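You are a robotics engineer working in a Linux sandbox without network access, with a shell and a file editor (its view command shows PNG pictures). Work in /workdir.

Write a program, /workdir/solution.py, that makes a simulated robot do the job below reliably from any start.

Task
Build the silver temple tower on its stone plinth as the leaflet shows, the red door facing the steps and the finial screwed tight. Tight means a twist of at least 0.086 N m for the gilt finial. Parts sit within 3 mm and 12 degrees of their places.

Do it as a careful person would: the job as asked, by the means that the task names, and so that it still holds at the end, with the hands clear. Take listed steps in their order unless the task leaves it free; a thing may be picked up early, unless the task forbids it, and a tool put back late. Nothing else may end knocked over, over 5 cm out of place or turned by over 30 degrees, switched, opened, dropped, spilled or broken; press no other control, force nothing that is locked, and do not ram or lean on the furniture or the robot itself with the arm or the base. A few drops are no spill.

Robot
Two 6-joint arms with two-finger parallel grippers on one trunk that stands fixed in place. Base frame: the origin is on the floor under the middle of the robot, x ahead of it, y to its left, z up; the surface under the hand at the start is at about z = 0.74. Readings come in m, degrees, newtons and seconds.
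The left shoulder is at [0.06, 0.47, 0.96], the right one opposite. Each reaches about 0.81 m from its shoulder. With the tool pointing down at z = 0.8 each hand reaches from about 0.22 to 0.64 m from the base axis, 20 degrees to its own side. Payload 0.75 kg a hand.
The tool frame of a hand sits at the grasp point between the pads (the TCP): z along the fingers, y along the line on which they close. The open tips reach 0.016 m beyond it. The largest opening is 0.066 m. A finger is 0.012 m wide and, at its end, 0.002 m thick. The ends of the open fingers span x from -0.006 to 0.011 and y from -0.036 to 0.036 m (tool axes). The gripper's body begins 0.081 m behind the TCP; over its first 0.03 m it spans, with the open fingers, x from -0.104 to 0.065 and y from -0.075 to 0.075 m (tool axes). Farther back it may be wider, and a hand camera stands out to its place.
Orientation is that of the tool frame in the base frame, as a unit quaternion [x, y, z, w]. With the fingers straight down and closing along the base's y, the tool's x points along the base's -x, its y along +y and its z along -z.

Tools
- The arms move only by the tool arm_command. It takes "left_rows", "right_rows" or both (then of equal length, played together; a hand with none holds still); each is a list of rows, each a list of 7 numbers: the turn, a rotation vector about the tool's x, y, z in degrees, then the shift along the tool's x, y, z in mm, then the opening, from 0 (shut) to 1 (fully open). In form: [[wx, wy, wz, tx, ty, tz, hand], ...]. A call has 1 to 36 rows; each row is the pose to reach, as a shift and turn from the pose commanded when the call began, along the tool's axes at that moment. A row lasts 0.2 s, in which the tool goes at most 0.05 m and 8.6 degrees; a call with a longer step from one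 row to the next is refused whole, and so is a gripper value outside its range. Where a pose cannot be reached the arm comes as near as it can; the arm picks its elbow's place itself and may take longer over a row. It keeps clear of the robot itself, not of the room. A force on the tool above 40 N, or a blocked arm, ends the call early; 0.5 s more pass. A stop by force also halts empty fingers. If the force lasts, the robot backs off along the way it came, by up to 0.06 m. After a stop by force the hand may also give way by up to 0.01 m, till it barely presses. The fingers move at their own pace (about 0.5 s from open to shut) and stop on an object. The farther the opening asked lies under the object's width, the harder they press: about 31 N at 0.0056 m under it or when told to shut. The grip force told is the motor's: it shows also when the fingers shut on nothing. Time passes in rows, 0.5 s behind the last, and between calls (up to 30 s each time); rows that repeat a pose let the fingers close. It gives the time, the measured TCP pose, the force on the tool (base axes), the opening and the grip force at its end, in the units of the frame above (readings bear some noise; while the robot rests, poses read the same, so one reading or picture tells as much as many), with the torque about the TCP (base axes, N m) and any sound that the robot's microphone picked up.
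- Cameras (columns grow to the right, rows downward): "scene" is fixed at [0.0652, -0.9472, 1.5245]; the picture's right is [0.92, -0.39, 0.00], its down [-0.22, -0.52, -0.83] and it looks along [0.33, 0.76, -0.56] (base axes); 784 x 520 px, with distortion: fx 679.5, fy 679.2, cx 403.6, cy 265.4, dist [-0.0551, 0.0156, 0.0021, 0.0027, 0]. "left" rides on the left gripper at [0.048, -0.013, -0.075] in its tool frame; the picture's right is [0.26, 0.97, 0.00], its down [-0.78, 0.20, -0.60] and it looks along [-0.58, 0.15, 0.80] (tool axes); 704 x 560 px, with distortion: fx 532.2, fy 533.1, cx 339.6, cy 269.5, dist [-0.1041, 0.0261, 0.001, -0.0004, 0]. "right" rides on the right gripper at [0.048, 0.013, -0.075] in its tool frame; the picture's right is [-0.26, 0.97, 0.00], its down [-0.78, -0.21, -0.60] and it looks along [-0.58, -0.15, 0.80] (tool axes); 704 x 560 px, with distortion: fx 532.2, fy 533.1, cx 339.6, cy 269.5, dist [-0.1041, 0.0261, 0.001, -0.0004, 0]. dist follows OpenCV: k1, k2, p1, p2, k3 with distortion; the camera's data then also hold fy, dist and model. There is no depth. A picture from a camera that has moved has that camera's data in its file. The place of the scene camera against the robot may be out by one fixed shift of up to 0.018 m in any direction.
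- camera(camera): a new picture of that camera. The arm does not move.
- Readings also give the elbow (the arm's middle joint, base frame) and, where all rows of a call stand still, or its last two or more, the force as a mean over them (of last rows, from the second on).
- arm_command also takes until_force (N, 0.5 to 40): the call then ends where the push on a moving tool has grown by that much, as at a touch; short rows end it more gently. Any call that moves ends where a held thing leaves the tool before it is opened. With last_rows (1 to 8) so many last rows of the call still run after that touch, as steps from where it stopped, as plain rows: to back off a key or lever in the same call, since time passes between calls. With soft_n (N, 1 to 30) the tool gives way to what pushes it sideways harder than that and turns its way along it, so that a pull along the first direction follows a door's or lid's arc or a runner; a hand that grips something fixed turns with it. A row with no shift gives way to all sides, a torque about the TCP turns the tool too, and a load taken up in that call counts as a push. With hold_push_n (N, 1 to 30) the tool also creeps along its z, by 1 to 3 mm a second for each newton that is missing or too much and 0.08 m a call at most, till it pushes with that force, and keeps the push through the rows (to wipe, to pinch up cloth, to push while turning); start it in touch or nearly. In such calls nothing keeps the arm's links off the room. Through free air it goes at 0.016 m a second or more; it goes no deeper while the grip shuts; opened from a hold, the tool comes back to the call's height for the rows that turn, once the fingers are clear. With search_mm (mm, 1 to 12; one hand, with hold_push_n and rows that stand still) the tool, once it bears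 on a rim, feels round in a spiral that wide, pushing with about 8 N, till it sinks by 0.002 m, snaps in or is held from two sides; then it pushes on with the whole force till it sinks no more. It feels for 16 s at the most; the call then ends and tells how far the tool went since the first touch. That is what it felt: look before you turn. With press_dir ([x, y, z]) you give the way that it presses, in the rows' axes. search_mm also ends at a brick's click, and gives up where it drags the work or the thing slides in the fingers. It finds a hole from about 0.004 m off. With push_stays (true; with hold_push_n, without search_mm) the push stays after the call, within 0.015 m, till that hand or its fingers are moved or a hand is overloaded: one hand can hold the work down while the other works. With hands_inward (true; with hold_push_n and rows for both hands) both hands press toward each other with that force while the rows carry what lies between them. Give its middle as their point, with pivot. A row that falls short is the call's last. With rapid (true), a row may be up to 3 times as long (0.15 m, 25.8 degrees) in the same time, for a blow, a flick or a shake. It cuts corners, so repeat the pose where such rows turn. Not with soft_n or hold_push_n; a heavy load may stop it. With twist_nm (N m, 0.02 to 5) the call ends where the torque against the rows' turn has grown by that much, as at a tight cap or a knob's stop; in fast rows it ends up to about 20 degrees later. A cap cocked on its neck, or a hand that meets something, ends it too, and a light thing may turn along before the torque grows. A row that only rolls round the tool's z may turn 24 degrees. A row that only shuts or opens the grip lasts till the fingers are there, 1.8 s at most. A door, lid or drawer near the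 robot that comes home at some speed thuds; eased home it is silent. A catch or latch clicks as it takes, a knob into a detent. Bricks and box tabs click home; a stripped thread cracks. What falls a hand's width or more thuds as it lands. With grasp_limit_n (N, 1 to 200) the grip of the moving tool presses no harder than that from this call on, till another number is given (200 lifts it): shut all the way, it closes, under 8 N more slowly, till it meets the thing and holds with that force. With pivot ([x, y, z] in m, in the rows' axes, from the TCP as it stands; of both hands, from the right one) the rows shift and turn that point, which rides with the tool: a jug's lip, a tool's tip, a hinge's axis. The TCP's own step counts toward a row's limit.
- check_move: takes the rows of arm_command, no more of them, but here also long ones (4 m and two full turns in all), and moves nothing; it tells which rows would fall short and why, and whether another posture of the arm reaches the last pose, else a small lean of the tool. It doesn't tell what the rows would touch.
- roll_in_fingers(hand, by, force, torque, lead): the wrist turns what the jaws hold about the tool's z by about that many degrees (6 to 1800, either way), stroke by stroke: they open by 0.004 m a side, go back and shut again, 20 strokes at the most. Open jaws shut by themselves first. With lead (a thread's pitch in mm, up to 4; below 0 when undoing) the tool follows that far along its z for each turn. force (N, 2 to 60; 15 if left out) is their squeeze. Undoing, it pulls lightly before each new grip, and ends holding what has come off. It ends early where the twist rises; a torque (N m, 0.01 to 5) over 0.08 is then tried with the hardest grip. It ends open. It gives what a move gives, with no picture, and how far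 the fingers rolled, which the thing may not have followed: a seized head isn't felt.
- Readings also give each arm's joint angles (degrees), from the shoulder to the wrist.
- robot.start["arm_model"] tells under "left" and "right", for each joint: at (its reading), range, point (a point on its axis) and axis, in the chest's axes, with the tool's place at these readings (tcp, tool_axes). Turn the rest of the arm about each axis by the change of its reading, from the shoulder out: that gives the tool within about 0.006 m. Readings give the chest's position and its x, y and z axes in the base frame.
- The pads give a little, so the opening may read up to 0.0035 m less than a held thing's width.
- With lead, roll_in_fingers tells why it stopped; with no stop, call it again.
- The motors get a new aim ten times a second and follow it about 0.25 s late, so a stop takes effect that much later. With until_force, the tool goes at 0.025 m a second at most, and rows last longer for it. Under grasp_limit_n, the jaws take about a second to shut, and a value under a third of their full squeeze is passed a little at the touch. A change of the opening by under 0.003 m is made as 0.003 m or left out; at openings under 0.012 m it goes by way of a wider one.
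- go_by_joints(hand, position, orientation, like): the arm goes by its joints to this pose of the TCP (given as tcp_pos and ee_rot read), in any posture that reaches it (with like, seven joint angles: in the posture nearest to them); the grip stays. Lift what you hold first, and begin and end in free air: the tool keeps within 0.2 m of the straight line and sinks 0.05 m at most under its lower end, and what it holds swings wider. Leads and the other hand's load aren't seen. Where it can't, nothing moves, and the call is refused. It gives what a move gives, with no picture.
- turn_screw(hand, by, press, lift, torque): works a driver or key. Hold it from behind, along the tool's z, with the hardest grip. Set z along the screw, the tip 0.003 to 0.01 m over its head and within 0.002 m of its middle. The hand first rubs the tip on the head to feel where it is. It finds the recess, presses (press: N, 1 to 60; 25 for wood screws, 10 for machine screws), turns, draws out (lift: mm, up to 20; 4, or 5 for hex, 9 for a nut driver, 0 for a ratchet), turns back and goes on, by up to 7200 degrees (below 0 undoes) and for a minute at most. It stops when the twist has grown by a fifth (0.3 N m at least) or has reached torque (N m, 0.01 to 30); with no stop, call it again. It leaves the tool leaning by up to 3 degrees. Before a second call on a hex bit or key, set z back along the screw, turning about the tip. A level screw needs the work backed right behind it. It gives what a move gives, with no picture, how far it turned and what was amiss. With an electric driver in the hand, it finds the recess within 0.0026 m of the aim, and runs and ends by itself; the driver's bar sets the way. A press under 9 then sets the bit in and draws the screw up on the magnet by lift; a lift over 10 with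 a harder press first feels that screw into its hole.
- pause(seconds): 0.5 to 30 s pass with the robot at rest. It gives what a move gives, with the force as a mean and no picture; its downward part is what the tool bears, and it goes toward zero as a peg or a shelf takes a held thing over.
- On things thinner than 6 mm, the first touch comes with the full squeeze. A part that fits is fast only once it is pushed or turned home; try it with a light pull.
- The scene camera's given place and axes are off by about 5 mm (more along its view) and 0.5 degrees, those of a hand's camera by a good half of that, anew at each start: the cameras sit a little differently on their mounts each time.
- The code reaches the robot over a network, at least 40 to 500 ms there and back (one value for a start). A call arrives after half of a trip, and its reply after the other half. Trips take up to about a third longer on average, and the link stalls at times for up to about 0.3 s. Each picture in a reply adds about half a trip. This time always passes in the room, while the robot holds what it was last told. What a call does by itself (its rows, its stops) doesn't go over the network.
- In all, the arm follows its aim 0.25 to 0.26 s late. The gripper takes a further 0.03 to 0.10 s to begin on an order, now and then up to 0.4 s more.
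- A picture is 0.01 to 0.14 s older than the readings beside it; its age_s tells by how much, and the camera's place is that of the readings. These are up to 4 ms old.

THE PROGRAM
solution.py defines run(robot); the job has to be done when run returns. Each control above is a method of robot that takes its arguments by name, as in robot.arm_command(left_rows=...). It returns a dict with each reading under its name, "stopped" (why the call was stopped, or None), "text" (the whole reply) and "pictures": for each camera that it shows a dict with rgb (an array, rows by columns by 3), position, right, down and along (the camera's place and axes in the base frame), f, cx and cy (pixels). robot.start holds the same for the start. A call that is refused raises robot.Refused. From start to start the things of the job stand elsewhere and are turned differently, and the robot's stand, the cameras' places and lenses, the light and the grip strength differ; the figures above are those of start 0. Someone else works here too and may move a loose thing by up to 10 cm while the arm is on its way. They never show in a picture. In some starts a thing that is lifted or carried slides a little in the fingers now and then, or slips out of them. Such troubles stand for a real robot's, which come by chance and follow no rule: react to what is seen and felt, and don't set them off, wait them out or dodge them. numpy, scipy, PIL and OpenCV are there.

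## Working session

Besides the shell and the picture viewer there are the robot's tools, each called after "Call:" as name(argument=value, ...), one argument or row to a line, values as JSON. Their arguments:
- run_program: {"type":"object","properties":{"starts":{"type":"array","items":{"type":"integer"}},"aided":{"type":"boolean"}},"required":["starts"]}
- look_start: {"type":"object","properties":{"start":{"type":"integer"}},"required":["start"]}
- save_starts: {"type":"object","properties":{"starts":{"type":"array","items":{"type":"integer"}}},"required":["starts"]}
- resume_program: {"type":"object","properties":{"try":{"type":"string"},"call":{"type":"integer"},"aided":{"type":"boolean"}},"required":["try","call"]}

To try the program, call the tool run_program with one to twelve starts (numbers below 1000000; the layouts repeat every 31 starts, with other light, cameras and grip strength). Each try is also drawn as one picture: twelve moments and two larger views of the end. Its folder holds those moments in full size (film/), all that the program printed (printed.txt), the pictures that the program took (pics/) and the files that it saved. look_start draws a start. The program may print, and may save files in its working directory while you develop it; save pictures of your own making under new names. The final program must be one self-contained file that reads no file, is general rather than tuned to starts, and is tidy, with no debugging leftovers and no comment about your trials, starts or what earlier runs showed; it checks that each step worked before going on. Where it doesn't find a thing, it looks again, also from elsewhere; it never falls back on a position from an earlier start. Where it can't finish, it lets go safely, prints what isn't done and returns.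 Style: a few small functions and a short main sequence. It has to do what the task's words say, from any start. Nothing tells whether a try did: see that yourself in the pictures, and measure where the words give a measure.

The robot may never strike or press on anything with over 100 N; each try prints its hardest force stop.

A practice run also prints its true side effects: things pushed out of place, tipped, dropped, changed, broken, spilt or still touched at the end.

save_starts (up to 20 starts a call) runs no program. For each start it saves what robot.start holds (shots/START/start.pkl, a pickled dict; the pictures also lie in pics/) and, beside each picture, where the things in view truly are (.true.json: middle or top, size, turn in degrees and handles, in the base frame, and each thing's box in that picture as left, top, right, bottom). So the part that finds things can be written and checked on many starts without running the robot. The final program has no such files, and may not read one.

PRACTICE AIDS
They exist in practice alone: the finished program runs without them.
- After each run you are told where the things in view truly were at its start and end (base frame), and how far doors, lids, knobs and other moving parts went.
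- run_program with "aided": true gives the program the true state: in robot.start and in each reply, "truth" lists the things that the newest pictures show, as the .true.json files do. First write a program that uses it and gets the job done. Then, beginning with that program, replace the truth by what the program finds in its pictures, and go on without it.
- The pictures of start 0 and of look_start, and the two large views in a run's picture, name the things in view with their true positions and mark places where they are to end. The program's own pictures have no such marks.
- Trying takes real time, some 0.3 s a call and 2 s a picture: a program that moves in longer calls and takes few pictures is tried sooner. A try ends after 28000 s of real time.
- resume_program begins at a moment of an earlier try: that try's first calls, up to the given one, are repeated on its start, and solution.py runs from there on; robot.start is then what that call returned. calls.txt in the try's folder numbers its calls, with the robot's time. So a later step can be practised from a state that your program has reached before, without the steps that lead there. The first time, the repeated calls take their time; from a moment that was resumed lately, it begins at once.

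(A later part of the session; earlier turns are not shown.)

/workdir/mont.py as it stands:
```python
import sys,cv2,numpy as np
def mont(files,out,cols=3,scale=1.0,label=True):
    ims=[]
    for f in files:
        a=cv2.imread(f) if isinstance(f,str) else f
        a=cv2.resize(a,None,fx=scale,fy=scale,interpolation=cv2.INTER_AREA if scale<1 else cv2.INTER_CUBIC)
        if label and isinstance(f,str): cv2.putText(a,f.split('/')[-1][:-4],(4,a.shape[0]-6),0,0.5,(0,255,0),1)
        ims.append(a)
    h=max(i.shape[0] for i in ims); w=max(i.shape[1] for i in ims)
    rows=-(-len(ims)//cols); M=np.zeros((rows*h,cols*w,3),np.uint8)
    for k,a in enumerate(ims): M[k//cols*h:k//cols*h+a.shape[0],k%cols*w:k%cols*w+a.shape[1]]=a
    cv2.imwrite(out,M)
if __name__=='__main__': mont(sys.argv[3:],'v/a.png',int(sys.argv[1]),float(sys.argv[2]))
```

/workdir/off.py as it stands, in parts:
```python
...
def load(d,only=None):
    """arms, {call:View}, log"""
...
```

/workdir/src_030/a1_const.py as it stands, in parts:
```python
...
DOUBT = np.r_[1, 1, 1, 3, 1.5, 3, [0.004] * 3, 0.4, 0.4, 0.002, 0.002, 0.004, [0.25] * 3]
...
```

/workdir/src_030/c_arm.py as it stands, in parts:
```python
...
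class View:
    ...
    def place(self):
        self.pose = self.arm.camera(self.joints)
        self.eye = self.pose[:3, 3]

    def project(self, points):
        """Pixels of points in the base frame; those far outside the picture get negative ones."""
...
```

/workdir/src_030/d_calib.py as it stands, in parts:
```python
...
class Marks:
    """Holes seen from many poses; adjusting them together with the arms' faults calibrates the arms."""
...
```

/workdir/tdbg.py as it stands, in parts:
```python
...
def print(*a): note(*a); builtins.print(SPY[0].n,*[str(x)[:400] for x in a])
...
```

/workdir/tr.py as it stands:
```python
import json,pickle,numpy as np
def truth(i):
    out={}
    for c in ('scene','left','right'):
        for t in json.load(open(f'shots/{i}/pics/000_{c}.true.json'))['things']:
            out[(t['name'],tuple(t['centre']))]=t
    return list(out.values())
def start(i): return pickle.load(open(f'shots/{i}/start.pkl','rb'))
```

```bash
cd /workdir && cat src/i_moves.py src/j_tower.py src/k_finial.py src/l_plinth.py src/z_main.py
```

```text
# ---------------------------------------------------------------- picking up and setting down

def check_grip(arm, shape, askew=False):
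    if not 2 * shape.half - 0.005 < arm.opening < 2 * shape.half * (1.42 if askew else 1) + 0.003:
        raise Mishap(f"the {shape.name} is not between the pads, which are {arm.opening * 1000:.0f} mm apart")


def check_hold(arm):
    """Measures how the thing lies between the pads, and gives the view with the thing left out."""
    held = arm.held
    check_grip(arm, held.shape)
    view = arm.look()
    tool = arm.tool(view.joints)
    across = abs(held.pose[1, :3]).argmax()
    steps = np.r_[[0.0012] * 3, 0, 0, 0]
    steps[across], steps[3 + across] = 0.0003, 2
    pose, quality = held.shape.fit([view], tool @ held.pose, steps, own_axes=True)
    note('held', (between(tool @ held.pose, pose) * [1e3, 1e3, 1e3, 1, 1, 1]).round(1), round(quality, 2))
    if quality < (CRISP if held.shape is FINIAL else FAINT):
        raise Mishap(f"the {held.shape.name} has shifted in the fingers")
    held.pose = inv(tool) @ pose
    view.hide(carry(tool, held.corners()))
    return view


def pick(bench, thing, move):
    """Takes a close look at the thing, grips it and lifts it a little."""
    arm = move.arm
    hover = lifted(thing.pose @ move.hand, move.opening)
    if hover[2, 0] < -0.1:
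        eyes = carry(shift(*thing.middle()) @ spin(2, np.arange(0, 360, 60)), [[0.05, 0, 0.17], [0.1, 0, 0.25]])
        view = look_at(bench, thing.middle(), eyes.swapaxes(0, 1).reshape(-1, 3))
    else:
        bench.travel(arm, arm.joints_for(hover))
        view = arm.look()
    thing.pose = refit(thing.shape, view, thing.pose)
    grasp, opening = thing.pose @ move.hand, move.opening
    bench.travel(arm, arm.joints_for(lifted(grasp, opening)))
    arm.set_grip(opening)
    for height in (0.012, 0):
        arm.glide(lifted(grasp, opening, height))
        arm.settle(lifted(grasp, opening, height), 0.001, 4)
    note('at grasp', (between(grasp, arm.tool()) * [1e3, 1e3, 1e3, 1, 1, 1]).round(1))
    miss = between(arm.tool(), grasp)[:3]
    if norm(miss) > 0.005:
        raise Mishap(f"the hand does not get to the {thing.shape.name}")
    arm.set_grip(0)
    check_grip(arm, thing.shape, move.askew)
    arm.held, arm.origin = Thing(thing.shape, shift(miss[0], 0, miss[2]) @ inv(move.hand), thing.door_known), thing.pose
    bench.things.remove(thing)
    arm.glide(lifted(grasp, opening))


def let_go(arm, rise):
    """Opens the fingers and draws the hand straight up."""
    arm.set_grip(min(arm.opening + 0.016, WIDEST))
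    arm.held = None
    arm.glide(shift(z=rise) @ arm.tool(arm.goal), 0.02)
    arm.set_grip(WIDEST)


def set_down(bench, arm, goal):
    bench.travel(arm, arm.joints_for(shift(z=HOVER) @ goal @ inv(arm.held.pose)))
    check_grip(arm, arm.held.shape, askew=True)
    for height in (0.012, 0):
        release = shift(z=height) @ goal @ inv(arm.held.pose)
        arm.glide(release)
        arm.settle(release, 0.001, 2)
    bench.things.append(Thing(arm.held.shape, goal, arm.held.door_known))
    let_go(arm, HOVER)


# ---------------------------------------------------------------- threading parts onto the rod

def tool_over(arm, goal, height, x=0.0, y=0.0):
    """Tool pose that has the held part over its goal, with its foot at this height over the table."""
    return shift(x, y, TABLE + height - goal[2, 3]) @ goal @ inv(arm.held.pose)


def foot_height(arm):
    return (arm.tool() @ arm.held.pose)[2, 3] - TABLE


def sight_rod(bench, arm, goal):
    """Finds the rod's tip from two sides with the part in hand, and gives the goal as it then lies."""
    view = check_hold(arm)
    room = cv2.erode(view.open, np.ones((31, 31)), borderValue=0)
    tip = carry(bench.plinth, [UP * STUD.height, UP * 0.2])
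    offsets = (spin(2, np.arange(0, 360, 20))[:, None, :2, 0] * np.c_[0.025:0.1:0.01]).reshape(-1, 2)
    tools = tool_over(arm, goal, ABOVE, *offsets.T)
    joints = arm.joints_for(tools)
    shown = sample(room, view.project(carry(arm.tool(view.joints) @ inv(tools), tip))).min(1) > 0.9
    costs = norm(offsets, axis=1) + 0.006 * np.clip(7 - leeway(joints), 0, 7)
    pairs = list(itertools.combinations(np.flatnonzero(shown & Heights(bench).clear(arm, joints, arm.opening)), 2))
    if not pairs:
        raise Mishap("the rod cannot be seen past the part")
    first, second = offsets[list(min(pairs, key=lambda pair: (
        costs[list(pair)].sum() / norm(offsets[pair[0]] - offsets[pair[1]]) ** 0.6)))]
    bench.travel(arm, arm.joints_for(tool_over(arm, goal, ABOVE)))
    views = []
    for offset in (first, second):
        arm.glide(tool_over(arm, goal, ABOVE, *offset), 0.02)
        views.append(check_hold(arm))
    end = STUD.on(CAP, 0.205) if arm.held.shape is FINIAL else STUD.on(ROD, bench.level())
    pose, quality = end.fit(views, bench.plinth, [0.001, 0.001, 0, 0, 0, 0], 5)
    note('rod', first.round(3), second.round(3), ((pose - bench.plinth)[:2, 3] * 1e3).round(1), round(quality, 2))
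    if quality < FAINT:
        raise Mishap("the rod is not where it should be")
    goal, bench.plinth = pose @ inv(bench.plinth) @ goal, pose
    return goal


def dab(arm, goal, ledge, radii):
    """Dabs at growing distances round the goal until the part sinks past the ledge; gives the goal that did it."""
    offsets = [(0, 0)] + [spin(2, turn + 30 * k)[:2, 0] * radius
                          for k, radius in enumerate(radii) for turn in (0, 180, 60, 240, 120, 300)]
    for offset in offsets:
        trial = shift(*offset) @ goal
        arm.glide(tool_over(arm, trial, ledge + 0.004))
        arm.settle(tool_over(arm, trial, ledge + 0.004))
        note('over', round(ledge, 3), (between(shift(z=TABLE + ledge + 0.004 - goal[2, 3]) @ trial, arm.tool() @ arm.held.pose) * [1e3, 1e3, 1e3, 1, 1, 1]).round(1))
        for depth, enough in ((0.008, 0.005), (0.012, 0.003)):
            arm.dip(foot_height(arm) - ledge + depth)
            note('sink', round(ledge - 0.008, 3), (between(shift(z=TABLE + ledge - 0.008 - goal[2, 3]) @ trial, arm.tool() @ arm.held.pose) * [1e3, 1e3, 1e3, 1, 1, 1]).round(1))
            if foot_height(arm) < ledge - enough:
                return trial
        arm.glide(tool_over(arm, trial, ledge + 0.004))
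    raise Mishap(f"the {arm.held.shape.name} does not go onto the rod")


def lower(arm, goal, level):
    """Slides the threaded part down the rod, with one more push wherever it lags."""
    for height in np.linspace(0.2, level - 0.001, int((0.21 - level) / 0.035) + 2)[1:]:
        arm.glide(tool_over(arm, goal, height), 0.008)
        if foot_height(arm) > height + 0.003:
            arm.glide(tool_over(arm, goal, height - 0.005))
        note('lower', round(height, 3), (between(shift(z=TABLE + height - goal[2, 3]) @ goal, arm.tool() @ arm.held.pose) * [1e3, 1e3, 1e3, 1, 1, 1]).round(1))
        if foot_height(arm) > height + 0.008:
            raise Mishap(f"the {arm.held.shape.name} sticks on the rod")


def thread(bench, arm, goal):
    """Leads the held part over the stud and the rod's shoulder, and down onto the tower."""
    goal = sight_rod(bench, arm, goal)
    arm.glide(tool_over(arm, goal, ABOVE - 0.005), 0.02)
    arm.settle(tool_over(arm, goal, ABOVE - 0.005), 0.001)
    check_hold(arm)
    before, goal = arm.held.pose, dab(arm, goal, STUD.height, (0.002, 0.004))
    check_hold(arm)
    if norm(between(before, arm.held.pose) / [0.003, 0.003, 0.006, 6, 6, 6]) > 1:
        raise Mishap(f"the {arm.held.shape.name} has been pushed back in the fingers")
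    arm.held.pose = before
    if arm.held.shape is not FINIAL:
        lower(arm, dab(arm, goal, ROD.height, (0.0008, 0.0016)), bench.level())
    let_go(arm, ABOVE + 0.015 - bench.level())
    if not sits(bench, [inspect(bench)]):
        raise Mishap(f"the {bench.todo[0].name} is not to be seen on the tower")
    bench.todo = bench.todo[1:]


def inspect(bench):
    """Looks at the tower from above and aside, takes the plinth's pose anew, and gives the view."""
    eyes = carry(bench.plinth @ spin(2, np.arange(15, 360, 30)), [[0.12, 0, 0.37], [0.17, 0, 0.34]])
    eyes = eyes[np.argsort([min(norm(arm.tool()[:3, 3] - eye) for arm in bench.arms) for eye in eyes[:, 0]])]
    view = look_at(bench, bench.plinth[:3, 3] + UP * bench.level() * 0.6, np.vstack([eyes[:, 0], eyes[:, 1]]))
    bench.plinth = refit(SLAB, view, bench.plinth)
    return view



# ---------------------------------------------------------------- screwing the finial tight

def wrist_over(arm, point, height, roll):
    """Joints that have the hand upright over the point, its wrist rolled by this much against the thread's sense."""
    joints = arm.joints_for(shift(*point[:2], TABLE + height) @ pointing(0, 0))
    return np.r_[joints[:5], -roll * SENSE[arm.side][5]]


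def grip_finial(bench, arm):
    """Rolls the open hand back, sighting the finial from two sides on the way, and grips it low down."""
    pose, views = bench.plinth @ shift(z=bench.level() + 0.002), []
    arm.set_grip(AJAR)
    for roll in (0, STROKE / 2):
        arm.roll(wrist_over(arm, pose[:, 3], GRIP_HEIGHT, roll), 23)
        views.append(arm.look())
    pose, quality = FINIAL.fit(views, pose, [0.001, 0.001, 0.001, 0, 0, 0], 3)
    note('finial on stud', (between(bench.plinth @ shift(z=bench.level()), pose) * 1e3)[:3].round(1), round(quality, 2), (arm.tool()[:3, 3] - pose[:3, 3]).round(4))
    if quality < FAINT:
        raise Mishap("the finial is not on the stud")
    bench.plinth[:2, 3] = pose[:2, 3]
    for height in GRIP_HEIGHT + np.array([0, 0.0005, 0.001, 0.002]):
        arm.settle(arm.tool(wrist_over(arm, pose[:, 3], height, STROKE / 2)), 0.0006, 5)
        if arm.tool()[2, 3] > TABLE + GRIP_HEIGHT - 0.0015:
            break
    arm.set_grip(0)
    check_grip(arm, FINIAL)


def stroke(bench, arm, friction):
    """Turns the finial on, in short steps once it bears on the crown block; tells whether it has got tight."""
    roll, twists = STROKE / 2, [0] * 8
    while roll > -STROKE / 2 and min(twists[-8:]) < BEARING:
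        roll = max(roll - (40 if twists[-1] < BEARING and roll < STROKE / 2 else 12), -STROKE / 2)
        twists.append(arm.roll(wrist_over(arm, bench.plinth[:, 3], GRIP_HEIGHT - 0.003, roll), 10.5) - friction)
        check_grip(arm, FINIAL)
        if np.mean(twists[-2:]) > 1.45 * TIGHT or np.mean(twists[-6:]) > 1.2 * TIGHT:
            note('tight', np.round(twists[8:], 2), round(arm.tool()[2, 3] - TABLE, 4))
            return True
    note('turned', np.round(twists[8:], 2), round(arm.tool()[2, 3] - TABLE, 4))
    return False


def tighten(bench):
    """Measures the friction of the empty wrist, then screws the finial down stroke by stroke."""
    rod = bench.plinth[:, 3]
    arm = max(bench.arms, key=lambda arm: leeway(wrist_over(arm, rod, GRIP_HEIGHT, 0)))
    bench.travel(arm, wrist_over(arm, rod, GRIP_HEIGHT + 0.04, 0))
    arm.glide(arm.tool(wrist_over(arm, rod, GRIP_HEIGHT, 0)))
    friction = np.mean([arm.roll(wrist_over(arm, rod, GRIP_HEIGHT, -roll), 10.5) for roll in range(15, 100, 15)])
    note('friction', round(friction, 3))
    for _ in range(14):
        grip_finial(bench, arm)
        if stroke(bench, arm, friction):
            bench.tight = True
            return
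    raise Mishap("the finial does not get tight")

# ---------------------------------------------------------------- bringing the plinth within reach

def shoulder_gap(bench, points):
    return np.min([norm(points[..., :2] - arm.shoulder[:2, 3], axis=-1) for arm in bench.arms], 0)


def sweep_gap(bench, step, points):
    """How far the points lie from the area that the plinth sweeps in this step."""
    corners = footprint(bench.plinth)[:, :2]
    outline = cv2.convexHull(np.vstack([corners, corners + step]).astype(np.float32))
    return np.array([-cv2.pointPolygonTest(outline, point[:2], True) for point in points])


def in_the_way(bench, step):
    gaps = sweep_gap(bench, step, [thing.middle() for thing in bench.things])
    return [thing for thing, gap in zip(bench.things, gaps) if gap < thing.shape.half * 1.4 + 0.012 and step.any()]


def cut_off(bench, step, ways):
    """How many things could be taken in none of their ways once the whole tower stands where this step leads."""
    future = copy.copy(bench)
    future.plinth, future.todo = shift(*step) @ bench.plinth, [FINIAL]
    heights, moved = Heights(future, *bench.things), in_the_way(bench, step)
    return sum(not any(takeable(heights, thing, [move]) for move in moves)
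               for thing, moves in ways.items() if moves and thing not in moved)


def rod_grips(bench, heights, step):
    way = shift(*np.linspace(0, step, 5).T) @ bench.plinth
    for skew, tilt, turn, arm in itertools.product((0, 8, -8), (45, 50, 40, 36), (0, 90, 180, 270), bench.arms):
        hand = shift(z=0.065) @ pointing(turn + skew, tilt) @ shift(z=-0.006)
        if heights.ease(arm, way @ hand, 0.04, ABOVE - 0.05).all():
            yield Move(arm, hand, 0.04)


def plan_slide(bench):
    """The shortest free slide after which a hand can stand upright over the rod and no part is cut off."""
    steps = np.mgrid[-16:17, -16:17].reshape(2, -1).T * 0.0125
    ends, heights = shift(*steps.T) @ bench.plinth, Heights(bench, *bench.things, tower=False)
    steps = steps[(shoulder_gap(bench, ends[..., 3]) < REACH - 0.01 * steps.any(1))
                  & ((heights.under(carry(ends, footprint(np.eye(4))), 0.01).max(1) < TABLE + TRACE / 2) | ~steps.any(1))]
    plans, ways = [], {thing: grasps(bench, heights, thing) for thing in bench.things}
    for step in sorted(steps, key=lambda step: norm(step) + 0.04 * len(in_the_way(bench, step))):
        move = next(rod_grips(bench, heights, step), None) if step.any() else None
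        if move or not step.any():
            plans.append((cut_off(bench, step, ways), step, move))
            if plans[-1][0] == 0 or len(plans) > 60:
                break
    if not plans:
        raise Mishap("the plinth cannot be brought within reach")
    return min(plans, key=lambda plan: plan[0])[1:]


def slide_plinth(bench):
    """Clears the way, takes the rod low down and slides the plinth along the table."""
    step, move = plan_slide(bench)
    bench.placed = move is None
    if bench.placed:
        return
    note('slide', step.round(2), move.arm.side, [thing.shape.name for thing in in_the_way(bench, step)])
    for thing in in_the_way(bench, step)[:1]:
        margin = thing.shape.half * 1.4 + 0.035
        return carry_out(bench, thing, aside(bench, thing, lambda poses: (
            (sweep_gap(bench, step, poses[..., 3]) > margin) & (shoulder_gap(bench, poses[..., 3]) < 0.6))))
    arm, lift = move.arm, shift(z=ABOVE - 0.05)
    bench.travel(arm, arm.joints_for(lift @ bench.plinth @ move.hand))
    grasp = refit(SLAB, arm.look(), bench.plinth) @ move.hand
    arm.set_grip(0.04)
    arm.settle(lift @ grasp, 0.001, 3)
    arm.glide(grasp)
    arm.settle(grasp, 0.001, 3)
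    arm.set_grip(0)
    check_grip(arm, ROD)
    end = shift(*step) @ grasp
    arm.glide(end, 0.006)
    arm.glide(shift(*(end - arm.tool())[:2, 3]) @ end, 0.006)
    note('slid', (between(shift(*step) @ grasp, arm.tool()) * [1e3, 1e3, 1e3, 1, 1, 1]).round(1))
    pose = arm.tool() @ inv(move.hand)
    bench.plinth = standing(*carry(pose, [UP * 0.065])[0, :2], yaw_of(pose))
    arm.follow([arm.joints])
    arm.set_grip(0.04)
    arm.glide(lift @ bench.plinth @ move.hand, 0.02)
    arm.set_grip(WIDEST)
    inspect(bench)
    bench.placed = shoulder_gap(bench, bench.plinth[:3, 3]) < REACH


# ---------------------------------------------------------------- the job

def carry_out(bench, thing, move):
    note('MOVE', thing.shape.name, move.arm.side, 'tilt', round(np.degrees(np.arcsin(np.clip((thing.pose @ move.hand)[2, 0], -1, 1)))), int(move.askew), thing.middle().round(3), '->', move.goal[:3, 3].round(3))
    pick(bench, thing, move)
    if norm((move.goal - bench.plinth)[:2, 3]) < 0.01:
        thread(bench, move.arm, move.goal)
    else:
        set_down(bench, move.arm, move.goal)
        if move.askew or (thing.pose[2, 2] < 0.7 and thing.shape is not FINIAL):
            bench.things[-1].sure = bench.surveyed = False


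def next_part(bench):
    """Takes the part whose turn it is one move farther."""
    things = [thing for thing in bench.things if thing.shape is bench.todo[0]]
    if not things:
        raise Mishap(f"the {bench.todo[0].name} is not to be seen")
    thing = min(things, key=lambda thing: norm(thing.middle() - bench.plinth[:3, 3]))
    if thing.shape is SHRINE and thing.pose[2, 2] > 0.7 and not (thing.door_known or find_door(bench, thing)):
        move = aside(bench, thing, lambda poses: shoulder_gap(bench, poses[..., 3]) < 0.45)
    else:
        move = toward_rod(bench, thing)
    carry_out(bench, thing, move)


def put_back(bench, arm):
    """Leaves a held part on the rod if it is threaded already, or else near where it was taken from."""
    x, y, z = (inv(bench.plinth) @ arm.tool() @ arm.held.pose)[:3, 3]
    if np.hypot(x, y) < 0.005 and z < ROD.height - 0.005:
        return arm.glide(shift(z=bench.level() + 0.001 - z) @ arm.tool(), 0.008)
    arm.glide(shift(z=ABOVE + 0.01 - z if np.hypot(x, y) < 0.08 else 0.02) @ arm.tool())
    heights, move = Heights(bench), Move(arm, inv(arm.held.pose), min(arm.opening + 0.016, WIDEST))
    spots = free_poses(heights, Thing(arm.held.shape, arm.origin))
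    set_down(bench, arm, next(toward(heights, [move], spots), replace(move, goal=arm.origin)).goal)


def free_hands(bench):
    """After a mishap, gets the hands empty and up from the table; everything is then looked over again."""
    for arm in bench.arms:
        arm.anchor()
        if arm.held and arm.opening > 0.004:
            put_back(bench, arm)
        arm.held = None
        arm.set_grip(min(max(arm.opening + 0.014, AJAR), WIDEST))
        tool = arm.tool(arm.goal)
        rise = bench.summit() + TABLE + 0.04 - tool[2, 3]
        if rise > 0:
            near = norm((tool - bench.plinth)[:2, 3]) < 0.04
            arm.glide(lifted(tool, arm.grip, rise if near else min(rise, HOVER)), 0.02)
        arm.set_grip(WIDEST)
    bench.todo = bench.todo or [FINIAL]
    bench.upset = bench.surveyed = False


def advance(bench):
    if bench.upset:
        free_hands(bench)
    elif not bench.surveyed:
        survey(bench)
    elif not bench.placed and bench.level() < 0.05:
        slide_plinth(bench)
    elif bench.todo:
        next_part(bench)
    else:
        tighten(bench)


def begin(bench):
    for arm in bench.arms:
        arm.glide(shift(z=max(1.09 - arm.tool()[2, 3], 0.001)) @ arm.tool(), 0.03)
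    for arm in bench.arms:
        arm.anchor()
        arm.follow([REST])


def work(bench):
    """Advances the job step by step; after a mishap it starts afresh from what is then to be seen."""
    for _ in range(150):
        try:
            advance(bench)
        except (Mishap, bench.robot.Refused) as mishap:
            print(f"Trying again, as {mishap}.")
            bench.upset = True
            bench.mishaps.append(len(bench.todo))
        if bench.tight or bench.mishaps.count(len(bench.todo)) > 6:
            return


def withdraw(bench):
    try:
        free_hands(bench)
        bench.travel(bench.arms[0], REST)
    except (Mishap, bench.robot.Refused) as mishap:
        print(f"The arms are not back at rest, as {mishap}.")


def run(robot):
    bench = Bench(robot)
    begin(bench)
    work(bench)
    missing = [f"the {shape.name} is not on the tower" for shape in bench.todo] + ["the finial is not tight"]
    withdraw(bench)
    print("The tower is built and the finial is tight." if bench.tight else f"Not done: {', '.join(missing)}.")
```

```bash
cd /workdir && cat lg.py off.py why.py show.py tdbg.py dbg.py; ls runs/030_start229 | head; head -60 runs/030_start229/notes.txt
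```

```text
"""lg.py run from to : compact log"""
import sys,pickle,glob,numpy as np
np.set_printoptions(precision=4,suppress=True,linewidth=200)
L=pickle.load(open(glob.glob('runs/'+sys.argv[1])[0]+'/log.pkl','rb'))
side='left'
for l in L[1:]:
    if int(sys.argv[2])<=l[1]<=int(sys.argv[3]):
        kw,r=l[2],l[3]
        side=kw.get('hand') or kw.get('camera') or ('left' if 'left_rows' in kw else 'right' if 'right_rows' in kw else side)
        if l[0]=='camera': print(l[1],'camera'); continue
        rows=kw.get(side+'_rows'); o={k:v for k,v in kw.items() if 'rows' not in k and k not in('hand','position','orientation','like')}
        print(l[1],l[0][:8],side[0],(len(rows),np.round(rows[-1],1).tolist()) if rows else '',o or '','t',r['time_s'],'p',r[side+'_tcp_pos'],'q',np.delete(r[side+'_joint angles'],2).tolist(),'F',r[side+'_force'],'T',r[side+'_wrist_torque'],'op',r[side+'_opening'],r[side+'_grasp_force'],r.get('heard') or '',(r['stopped'] or '')[:60],r.get('fingers rolled',''),r.get('strokes',''))
"""offline helpers: load the current source and replay logged pictures"""
import glob,pickle,sys,types,os,time
import numpy as np,cv2
sys.modules['sol']=sol=types.ModuleType('sol')
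exec(compile(''.join(open(f).read() for f in sorted(glob.glob('/workdir/src/*.py'))),'sol','exec'),sol.__dict__)
sol.note=lambda *a: print('   ',*a)
from sol import *
from mont import mont
from tr import truth
np.set_printoptions(precision=4,suppress=True,linewidth=170)
class Fake: pass
def load(d,only=None):
    """arms, {call:View}, log"""
    L=pickle.load(open(d+'/log.pkl','rb')); r=Fake(); r.start=dict(L[0][1],pictures=L[0][2])
    arms={s:Arm(r,s) for s in('left','right')}; V={}; names=sorted(glob.glob(d+'/pics/*_left.png')+glob.glob(d+'/pics/*_right.png'),key=lambda f:int(f.split('/')[-1].split('_')[0]))[-sum(l[0]=='camera' and l[2]['camera']!='scene' for l in L[1:]):]; k=0
    for l in L[1:]:
        if l[0]=='camera' and l[2]['camera']=='scene': pass
        elif l[0]=='camera' and only is not None and l[1] not in only: k+=1
        elif l[0]=='camera':
            s=l[2]['camera']; p=dict(l[4][s],rgb=cv2.imread(names[k])[...,::-1].copy()); V[l[1]]=View(arms[s],p); V[l[1]].truth=l[3].get('truth'); V[l[1]].file=names[k]; k+=1
        elif l[0]=='note': pass
        else:
            for a in arms.values(): a.read(l[3])
    return list(arms.values()),V,L
def draw(v,items=(),crop=None,scale=1,mask=False):
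    im=cv2.resize(np.ascontiguousarray(v.rgb[...,::-1]),None,fx=scale,fy=scale,interpolation=cv2.INTER_CUBIC)
    if mask:
        cv2.drawContours(im,cv2.findContours(cv2.resize(v.open,None,fx=scale,fy=scale).astype(np.uint8),cv2.RETR_LIST,cv2.CHAIN_APPROX_SIMPLE)[0],-1,(255,0,255),1)
    for sh,pose in items:
        E=sh.edges; rays=carry(inv(pose),[v.eye])-E[:,:3]; a,b=(rays*E[:,6:9]).sum(-1)>0,(rays*E[:,9:12]).sum(-1)>0; w=(a^b)+(a&b)*E[:,12]
        for u in (v.project(carry(pose,E[w>0,:3]))+.5)*scale-.5: cv2.circle(im,tuple((u*16).astype(int).tolist()),14,(0,255,0),-1,cv2.LINE_AA,4)
    if crop is not None:
        c=(v.project(np.array(crop[0]))+.5)*scale; im=cv2.getRectSubPix(im,(crop[1],crop[1]),tuple(map(float,c)))
    return im
import re
def surveyed(d):
    """Bench with cached calibration/things, and the 18 survey views"""
    arms,V,L=load(d); vs=list(V.values())[:18]; r=Fake(); r.start=dict(L[0][1],pictures=L[0][2]); B=Bench(r); B.arms=arms
    F,TH,P=pickle.load(open('/workdir/sv.pkl','rb'))[d]; K={k.name:k for k in TOWER}
    for a,f in zip(arms,F): a.fault=f
    for v in vs: v.place()
    B.things=[Thing(K[n],p) for n,p in TH if n in K]; B.plinth=P; B.T=truth(int(re.search(r'start(\d+)',d)[1])%31)
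    return B,vs
SV=['runs/010_start0','runs/014_start9']+sorted(glob.glob('runs/015_*'))
def full(d,only=None):
    """calibrated views of a tdbg run, and its states"""
    arms,V,L=load(d,only); S=pickle.load(open(d+'/states.pkl','rb')); last=S[max(S)]
    for a,s in zip(arms,last['arms']): a.fault=s['fault']
    for v in V.values(): v.place()
    return arms,V,L,S
"""why.py run call name : which constraint stops each hold"""
from off import *
import zlib,tr
K={k.name:k for k in TOWER+[FINIAL]}
def restore(d,call):
    S=pickle.load(open(d+'/states.pkl','rb')); S=S[max(k for k in S if k<=call)]; L=pickle.load(open(d+'/log.pkl','rb')); r=Fake(); r.start=dict(L[0][1],pictures=L[0][2]); B=Bench(r)
    vars(B).update(S['bench']); B.things=[Thing(K[n],p,k) for n,p,k in S['things']]; B.todo=(TOWER+[FINIAL])[13-S['todo']:]
    B.ground=np.frombuffer(zlib.decompress(B.ground),np.float32).reshape(PLANE.shape[:2]).copy()
    for a,s in zip(B.arms,S['arms']): a.fault=s['fault']; a.goal=a.aim=a.joints=s['goal']
    return B
def why(B,th,skews=(0,)):
    H=Heights(B,th); print(th.shape.name,th.middle().round(3),round(yaw_of(th.pose)))
    az=yaw_of(th.pose@spin(1,-90))+np.array([0,180]) if th.lying() else yaw_of(th.pose)+np.arange(0,360,90)
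    for a in B.arms:
      for z in az:
       for sk in skews:
        row=[]
        for t in range(-50,51,10):
            g,op=th.pose@hold(th,z+sk,t),min(2*th.shape.half*abs(spin(2,sk)[0,:2]).sum()+.01,WIDEST); s=''
            for h in (0,.03,.06):
                q=a.joints_for(lifted(g,op,h)); bad=np.flatnonzero((q<LOWEST)|(q>HIGHEST))
                if len(bad): s='q%d=%d'%(bad[0]+1,q[bad[0]]); break
                w,tl=(a.root()@p for p in links(a.side,q+a.fault[:6]))
                for n,P,m in(('B',carry(tl,GRIPPER),(.01,.005)),('S',carry(w,SLEEVE),(.01,.005)),('F',carry(tl,fingers(op).reshape(-1,3)),(.002,0))):
                    if not H.avoids(P,*m): s+=n+('g' if (P[:,2]<=H.under(P,m[0])+m[1]).any() else 's')
                if s: break
            row.append('%-7s'%(s or 'OK'))
        if any(r[0]!='q' for r in row): print(a.side[0],'%4d'%wrap(z+sk),''.join(row))
if __name__=='__main__':
    B=restore(glob.glob('runs/'+sys.argv[1])[0],int(sys.argv[2]))
    for th in B.things:
        if th.shape.name.startswith(sys.argv[3]): why(B,th,tuple(map(int,sys.argv[4:])) or (0,))
"""show.py scale cols run:call ... -> v/a.png (raw pictures by call number)"""
import sys,pickle,glob,cv2,numpy as np
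sc,cols=float(sys.argv[1]),int(sys.argv[2]); ims=[]
for a in sys.argv[3:]:
    d,cs=a.split(':'); d=glob.glob('runs/'+d)[0]; L=pickle.load(open(d+'/log.pkl','rb')); names=sorted(glob.glob(d+'/pics/*_left.png')+glob.glob(d+'/pics/*_right.png'),key=lambda f:int(f.split('/')[-1].split('_')[0])); cams=[l[1] for l in L[1:] if l[0]=='camera' and l[2]['camera']!='scene']; names=names[len(names)-len(cams):]
    for c in cs.split(','):
        k=max(i for i,x in enumerate(cams) if x<=int(c)); im=cv2.resize(cv2.imread(names[k]),None,fx=sc,fy=sc,interpolation=cv2.INTER_AREA); cv2.putText(im,d[5:]+':'+str(cams[k]),(4,16),0,.5,(0,255,0),1); ims.append(im)
ims+=[ims[0]*0]*(-len(ims)%cols); cv2.imwrite('v/a.png',np.vstack([np.hstack(ims[k:k+cols]) for k in range(0,len(ims),cols)]))
import base64
import builtins
NOTES=open('notes.txt','w')
def note(*a): builtins.print('%4d'%SPY[0].n,*a,file=NOTES,flush=True)
def print(*a): note(*a); builtins.print(SPY[0].n,*[str(x)[:400] for x in a])
SPY=[]; STATES={}; RESUME=None; KINDS={k.name:k for k in TOWER+[FINIAL]}
def pack(t): return t and (t.shape.name,t.pose,t.door_known)
def unpack(t): return t and Thing(KINDS[t[0]],t[1],t[2])
def checkpoint(B,extra=None):
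    s={k:v for k,v in vars(B).items() if k not in('robot','arms','things','todo')}
    if B.ground is not None: s['ground']=__import__('zlib').compress(B.ground.tobytes())
    STATES[SPY[0].n]=copy.deepcopy(dict(bench=s,things=[pack(t) for t in B.things],todo=len(B.todo),extra=extra,arms=[{k:(pack(v) if k=='held' else v) for k,v in vars(a).items() if k!='robot'} for a in B.arms]))
def restore(robot,S):
    B=Bench.__new__(Bench); vars(B).update(S['bench']); B.robot=robot; B.things=[unpack(t) for t in S['things']]; B.todo=(TOWER+[FINIAL])[13-S['todo']:]; B.arms=[]
    if B.ground is not None: B.ground=np.frombuffer(__import__('zlib').decompress(B.ground),np.float32).reshape(PLANE.shape[:2]).copy()
    for d in S['arms']:
        a=Arm.__new__(Arm); vars(a).update(d); a.held=unpack(a.held); a.robot=robot; B.arms.append(a)
    return B
_advance=advance
def advance(B): checkpoint(B); _advance(B)
_run=run
def run(robot):
    robot=Spy(robot); SPY.append(robot)
    try:
        if RESUME: S=pickle.loads(base64.b64decode(RESUME)); resumed(restore(robot,S),S['extra'])
        else: _run(robot)
    except Exception as e: print('CRASH',traceback.format_exc(limit=-3))
    finally: robot.camera(camera='scene'); dump(); pickle.dump(STATES,open('states.pkl','wb'))

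# ======== debug layer ========
import pickle, time, traceback
np.set_printoptions(precision=4, suppress=True, linewidth=170)
LOG=[]; TAG=['']
class Spy:
    def __init__(s,r): s.r=r; s.start=r.start; s.Refused=r.Refused; s.n=0; s.truth=r.start.get('truth'); LOG.append(('start',{k:v for k,v in r.start.items() if k!='pictures'},{c:{k:v for k,v in p.items() if k!='rgb'} for c,p in (r.start.get("pictures") or {}).items()}))
    def __getattr__(s,name):
        def f(**kw):
            rep=getattr(s.r,name)(**kw); s.n+=1; s.last=rep
            if rep.get('truth'): s.truth=rep['truth']
            if rep.get('stopped'): print('  [call %d %s stopped: %s]'%(s.n,name,rep['stopped']))
            LOG.append((name,s.n,kw,{k:v for k,v in rep.items() if k!='pictures'},{c:{k:v for k,v in p.items() if k!='rgb'} for c,p in (rep.get('pictures') or {}).items()}))
            return rep
        return f
def dump(): pickle.dump(LOG,open('log.pkl','wb'))
calls.txt
film
film.png
log.pkl
notes.txt
pics
printed.txt
solution.py
states.pkl
  44 plinth [(array([ 0.0054, -0.007 ]), array([0.436, 0.06 ]), np.float64(0.26)), (array([-0.0105, -0.0038]), array([ 0.372, -0.508]), np.float64(-0.82)), (array([0.0016, 0.0017]), array([ 0.432, -0.516]), np.float64(-0.72))]
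  44 stray finial [([0.308, 0.293, 0.749], 2.53), ([0.308, 0.293, 0.749], 2.53), ([0.308, 0.293, 0.749], 2.53), ([0.315, 0.295, 0.74], 2.35), ([0.598, 0.4, 0.749], 0.82), ([0.598, 0.4, 0.749], 0.82), ([0.626, 0.452, 0.749], 0.74), ([0.627, 0.453, 0.749], 0.74), ([0.255, -0.283, 0.749], 0.74)]
  44 found 13 of 13 plinth [0.441 0.053] -88
  44 slide [-0.06  0.01] left []
  49 refit plinth [ 1.6 -0.5  0.   0.   0.   0.1] 0.4
  60 slid [-1.1  1.7  1.7  0.9 -0.2 -0.4]
  66 refit plinth [-1.8 -1.   0.   0.   0.  -0.3] 0.58
  66 MOVE terrace right tilt 37 0 [ 0.394 -0.102  0.747] -> [0.376 0.065 0.768]
  70 refit terrace [-3.  -1.6  0.   0.   0.  -5.8] -0.37
  70 Trying again, as the terrace is not where it should be.
 122 plinth [(array([-0.0043, -0.0069]), array([0.38 , 0.072]), np.float64(0.23)), (array([ 0.007 , -0.0096]), array([ 0.372, -0.52 ]), np.float64(-0.7)), (array([ 0.0067, -0.0103]), array([ 0.42, -0.52]), np.float64(-0.45))]
 122 Trying again, as the plinth is not to be seen.
 174 plinth [(array([-0.004 , -0.0068]), array([0.38 , 0.072]), np.float64(0.25)), (array([ 0.0052, -0.0128]), array([ 0.372, -0.52 ]), np.float64(-0.69)), (array([ 0.0054, -0.0107]), array([ 0.42, -0.52]), np.float64(-0.44))]
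 174 stray finial [([0.308, 0.297, 0.749], 2.59), ([0.308, 0.297, 0.749], 2.59), ([0.308, 0.292, 0.749], 2.5), ([0.315, 0.295, 0.74], 2.35), ([0.482, 0.167, 0.74], 1.99), ([0.463, 0.173, 0.749], 1.8), ([0.463, 0.173, 0.749], 1.79), ([0.468, 0.172, 0.749], 1.52), ([0.445, 0.088, 0.749], 1.14)]
 174 found 13 of 13 plinth [0.376 0.065] -88
 174 MOVE terrace right tilt 33 0 [ 0.394 -0.101  0.747] -> [0.376 0.065 0.768]
 178 refit terrace [-7.5 -2.5  0.   0.   0.  -5.5] -0.44
 178 Trying again, as the terrace is not where it should be.
 230 plinth [(array([-0.0083, -0.007 ]), array([0.384, 0.072]), np.float64(0.22)), (array([-0.0086, -0.0049]), array([ 0.368, -0.52 ]), np.float64(-0.73)), (array([ 0.006 , -0.0109]), array([ 0.42, -0.52]), np.float64(-0.44))]
 230 Trying again, as the plinth is not to be seen.
 282 plinth [(array([-0.008 , -0.0068]), array([0.384, 0.072]), np.float64(0.23)), (array([ 0.003 , -0.0098]), array([ 0.372, -0.52 ]), np.float64(-0.71)), (array([-0.0093, -0.0057]), array([0.12 , 0.168]), np.float64(-0.26))]
 282 Trying again, as the plinth is not to be seen.
 334 plinth [(array([-0.0039, -0.0069]), array([0.38 , 0.072]), np.float64(0.24)), (array([ 0.0005, -0.0127]), array([ 0.368, -0.52 ]), np.float64(-0.68)), (array([ 0.0053, -0.0107]), array([ 0.42, -0.52]), np.float64(-0.43))]
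 334 Trying again, as the plinth is not to be seen.
 386 plinth [(array([-0.008 , -0.0069]), array([0.384, 0.072]), np.float64(0.23)), (array([-0.0024, -0.0095]), array([ 0.372, -0.52 ]), np.float64(-0.73)), (array([-0.0095, -0.0061]), array([0.12 , 0.168]), np.float64(-0.29))]
 386 Trying again, as the plinth is not to be seen.
 394 Not done: the terrace is not on the tower, the shrine room is not on the tower, the widest roof is not on the tower, the spacer is not on the tower, the wide roof is not on the tower, the spacer is not on the tower, the medium roof is not on the tower, the spacer is not on the tower, the narrow roof is not on the tower, the spacer is not on the tower, the narrowest roof is not on the tower, the crown block is not on the tower, the finial is not on the tower, the finial is not tight.
```

```bash
cd /workdir && cat > k1.py <<'EOF'
"""replay the first calibration of runs; print residual per view"""
from off import *
for a in sys.argv[1:]:
    d=glob.glob('runs/'+a)[0]; L=pickle.load(open(d+'/log.pkl','rb')); cams=[l[1] for l in L[1:] if l[0]=='camera'][:18]
    arms,V,L=load(d,only=cams); vs=list(V.values())
    M=Marks(vs,arms)
    print(d)
    for a_ in arms: print(a_.side,(a_.fault/DOUBT).round(1))
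    for v,m,p in M.sightings:
        v.place(); e=norm(v.project(M.points[m])-p,axis=1); print(v.arm.side[0],len(m),m.tolist(),e.round(1).tolist())
    print(M.points.round(3))
EOF
python3 k1.py 030_start229
```

```text
runs/030_start229
left [ 3.9 -0.6  0.3 -0.3  1.3 -0.4 -1.2  0.  -0.6 -0.8  1.1 -0.   0.  -1.4  0.4 -0.3 -0.2]
right [-0.9 -1.4  4.9  0.7 -0.5 -0.3  1.2 -0.   4.2  2.1 -1.7  2.5 -2.3  4.3  1.5  1.4  0.7]
l 8 [0, 1, 2, 3, 4, 5, 6, 7] [0.2, 0.3, 0.3, 0.1, 0.2, 0.1, 0.1, 0.1]
l 10 [3, 8, 9, 5, 10, 0, 2, 4, 7, 1] [0.1, 0.4, 0.3, 0.4, 0.2, 0.2, 0.2, 0.2, 0.1, 0.2]
l 7 [0, 3, 4, 2, 6, 7, 5] [0.2, 0.1, 0.1, 0.2, 0.2, 0.2, 0.4]
l 7 [10, 0, 7, 6, 4, 1, 2] [0.3, 0.2, 0.2, 0.2, 0.2, 0.3, 0.3]
l 5 [3, 10, 8, 5, 9] [0.2, 0.3, 0.4, 0.2, 0.1]
l 7 [0, 10, 3, 4, 2, 6, 7] [0.1, 0.1, 0.1, 0.1, 0.2, 0.2, 0.3]
l 5 [0, 10, 1, 4, 2] [0.2, 0.3, 0.3, 0.2, 0.3]
l 5 [4, 1, 0, 2, 7] [0.0, 0.1, 0.1, 0.1, 0.1]
l 8 [3, 0, 5, 8, 9, 11, 12, 10] [0.2, 0.1, 0.1, 0.3, 0.3, 8.1, 0.5, 0.1]
r 8 [13, 14, 15, 12, 16, 17, 11, 18] [0.3, 0.7, 0.1, 0.5, 0.1, 0.3, 30.5, 0.0]
r 7 [3, 5, 8, 19, 9, 11, 20] [3.9, 1.1, 12.3, 0.2, 2.2, 0.3, 0.1]
r 8 [21, 22, 23, 24, 25, 26, 5, 27] [0.0, 0.0, 0.0, 0.0, 0.0, 0.0, 0.3, 0.0]
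r 7 [19, 8, 11, 16, 28, 12, 29] [12.4, 0.7, 7.5, 30.7, 0.3, 32.2, 0.1]
r 7 [15, 13, 14, 30, 17, 31, 32] [8.0, 0.3, 0.6, 0.0, 0.4, 0.0, 0.0]
r 7 [19, 11, 5, 9, 20, 28, 29] [0.2, 0.2, 0.1, 0.1, 0.1, 0.3, 7.7]
r 4 [13, 15, 33, 34] [18.5, 19.5, 0.0, 0.0]
r 1 [8] [39.7]
r 9 [19, 9, 5, 8, 0, 35, 36, 37, 3] [7.9, 8.4, 9.6, 0.7, 15.7, 0.0, 0.0, 0.0, 14.1]
[[ 0.374  0.173  0.756]
 [ 0.568  0.209  0.768]
 [ 0.486  0.168  0.75 ]
 [ 0.254  0.056  0.757]
 [ 0.473  0.244  0.749]
 [ 0.305 -0.019  0.751]
 [ 0.281  0.425  0.754]
 [ 0.3    0.353  0.749]
 [ 0.393 -0.103  0.757]
 [ 0.294 -0.082  0.752]
 [ 0.219  0.175  0.756]
 [ 0.264 -0.266  0.752]
 [ 0.257 -0.366  0.733]
 [ 0.405 -0.053  0.761]
 [ 0.265 -0.107  0.759]
 [ 0.272 -0.222  0.757]
 [ 0.263 -0.427  0.751]
 [ 0.3   -0.026  0.762]
 [ 0.443 -0.321  0.755]
 [ 0.263 -0.158  0.757]
 [ 0.259 -0.335  0.75 ]
 [ 0.465  0.043  0.755]
 [ 0.309 -0.247  0.755]
 [ 0.302 -0.396  0.755]
 [ 0.312 -0.165  0.755]
 [ 0.305 -0.324  0.755]
 [ 0.345  0.077  0.755]
 [ 0.451 -0.348  0.755]
 [ 0.249 -0.472  0.745]
 [ 0.133 -0.168  0.751]
 [ 0.508  0.249  0.755]
 [ 0.312  0.051  0.755]
 [ 0.608  0.31   0.755]
 [ 0.278 -0.283  0.755]
 [ 0.413 -0.376  0.755]
 [ 0.485  0.144  0.755]
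 [ 0.567  0.185  0.755]
 [ 0.477  0.219  0.755]]
```

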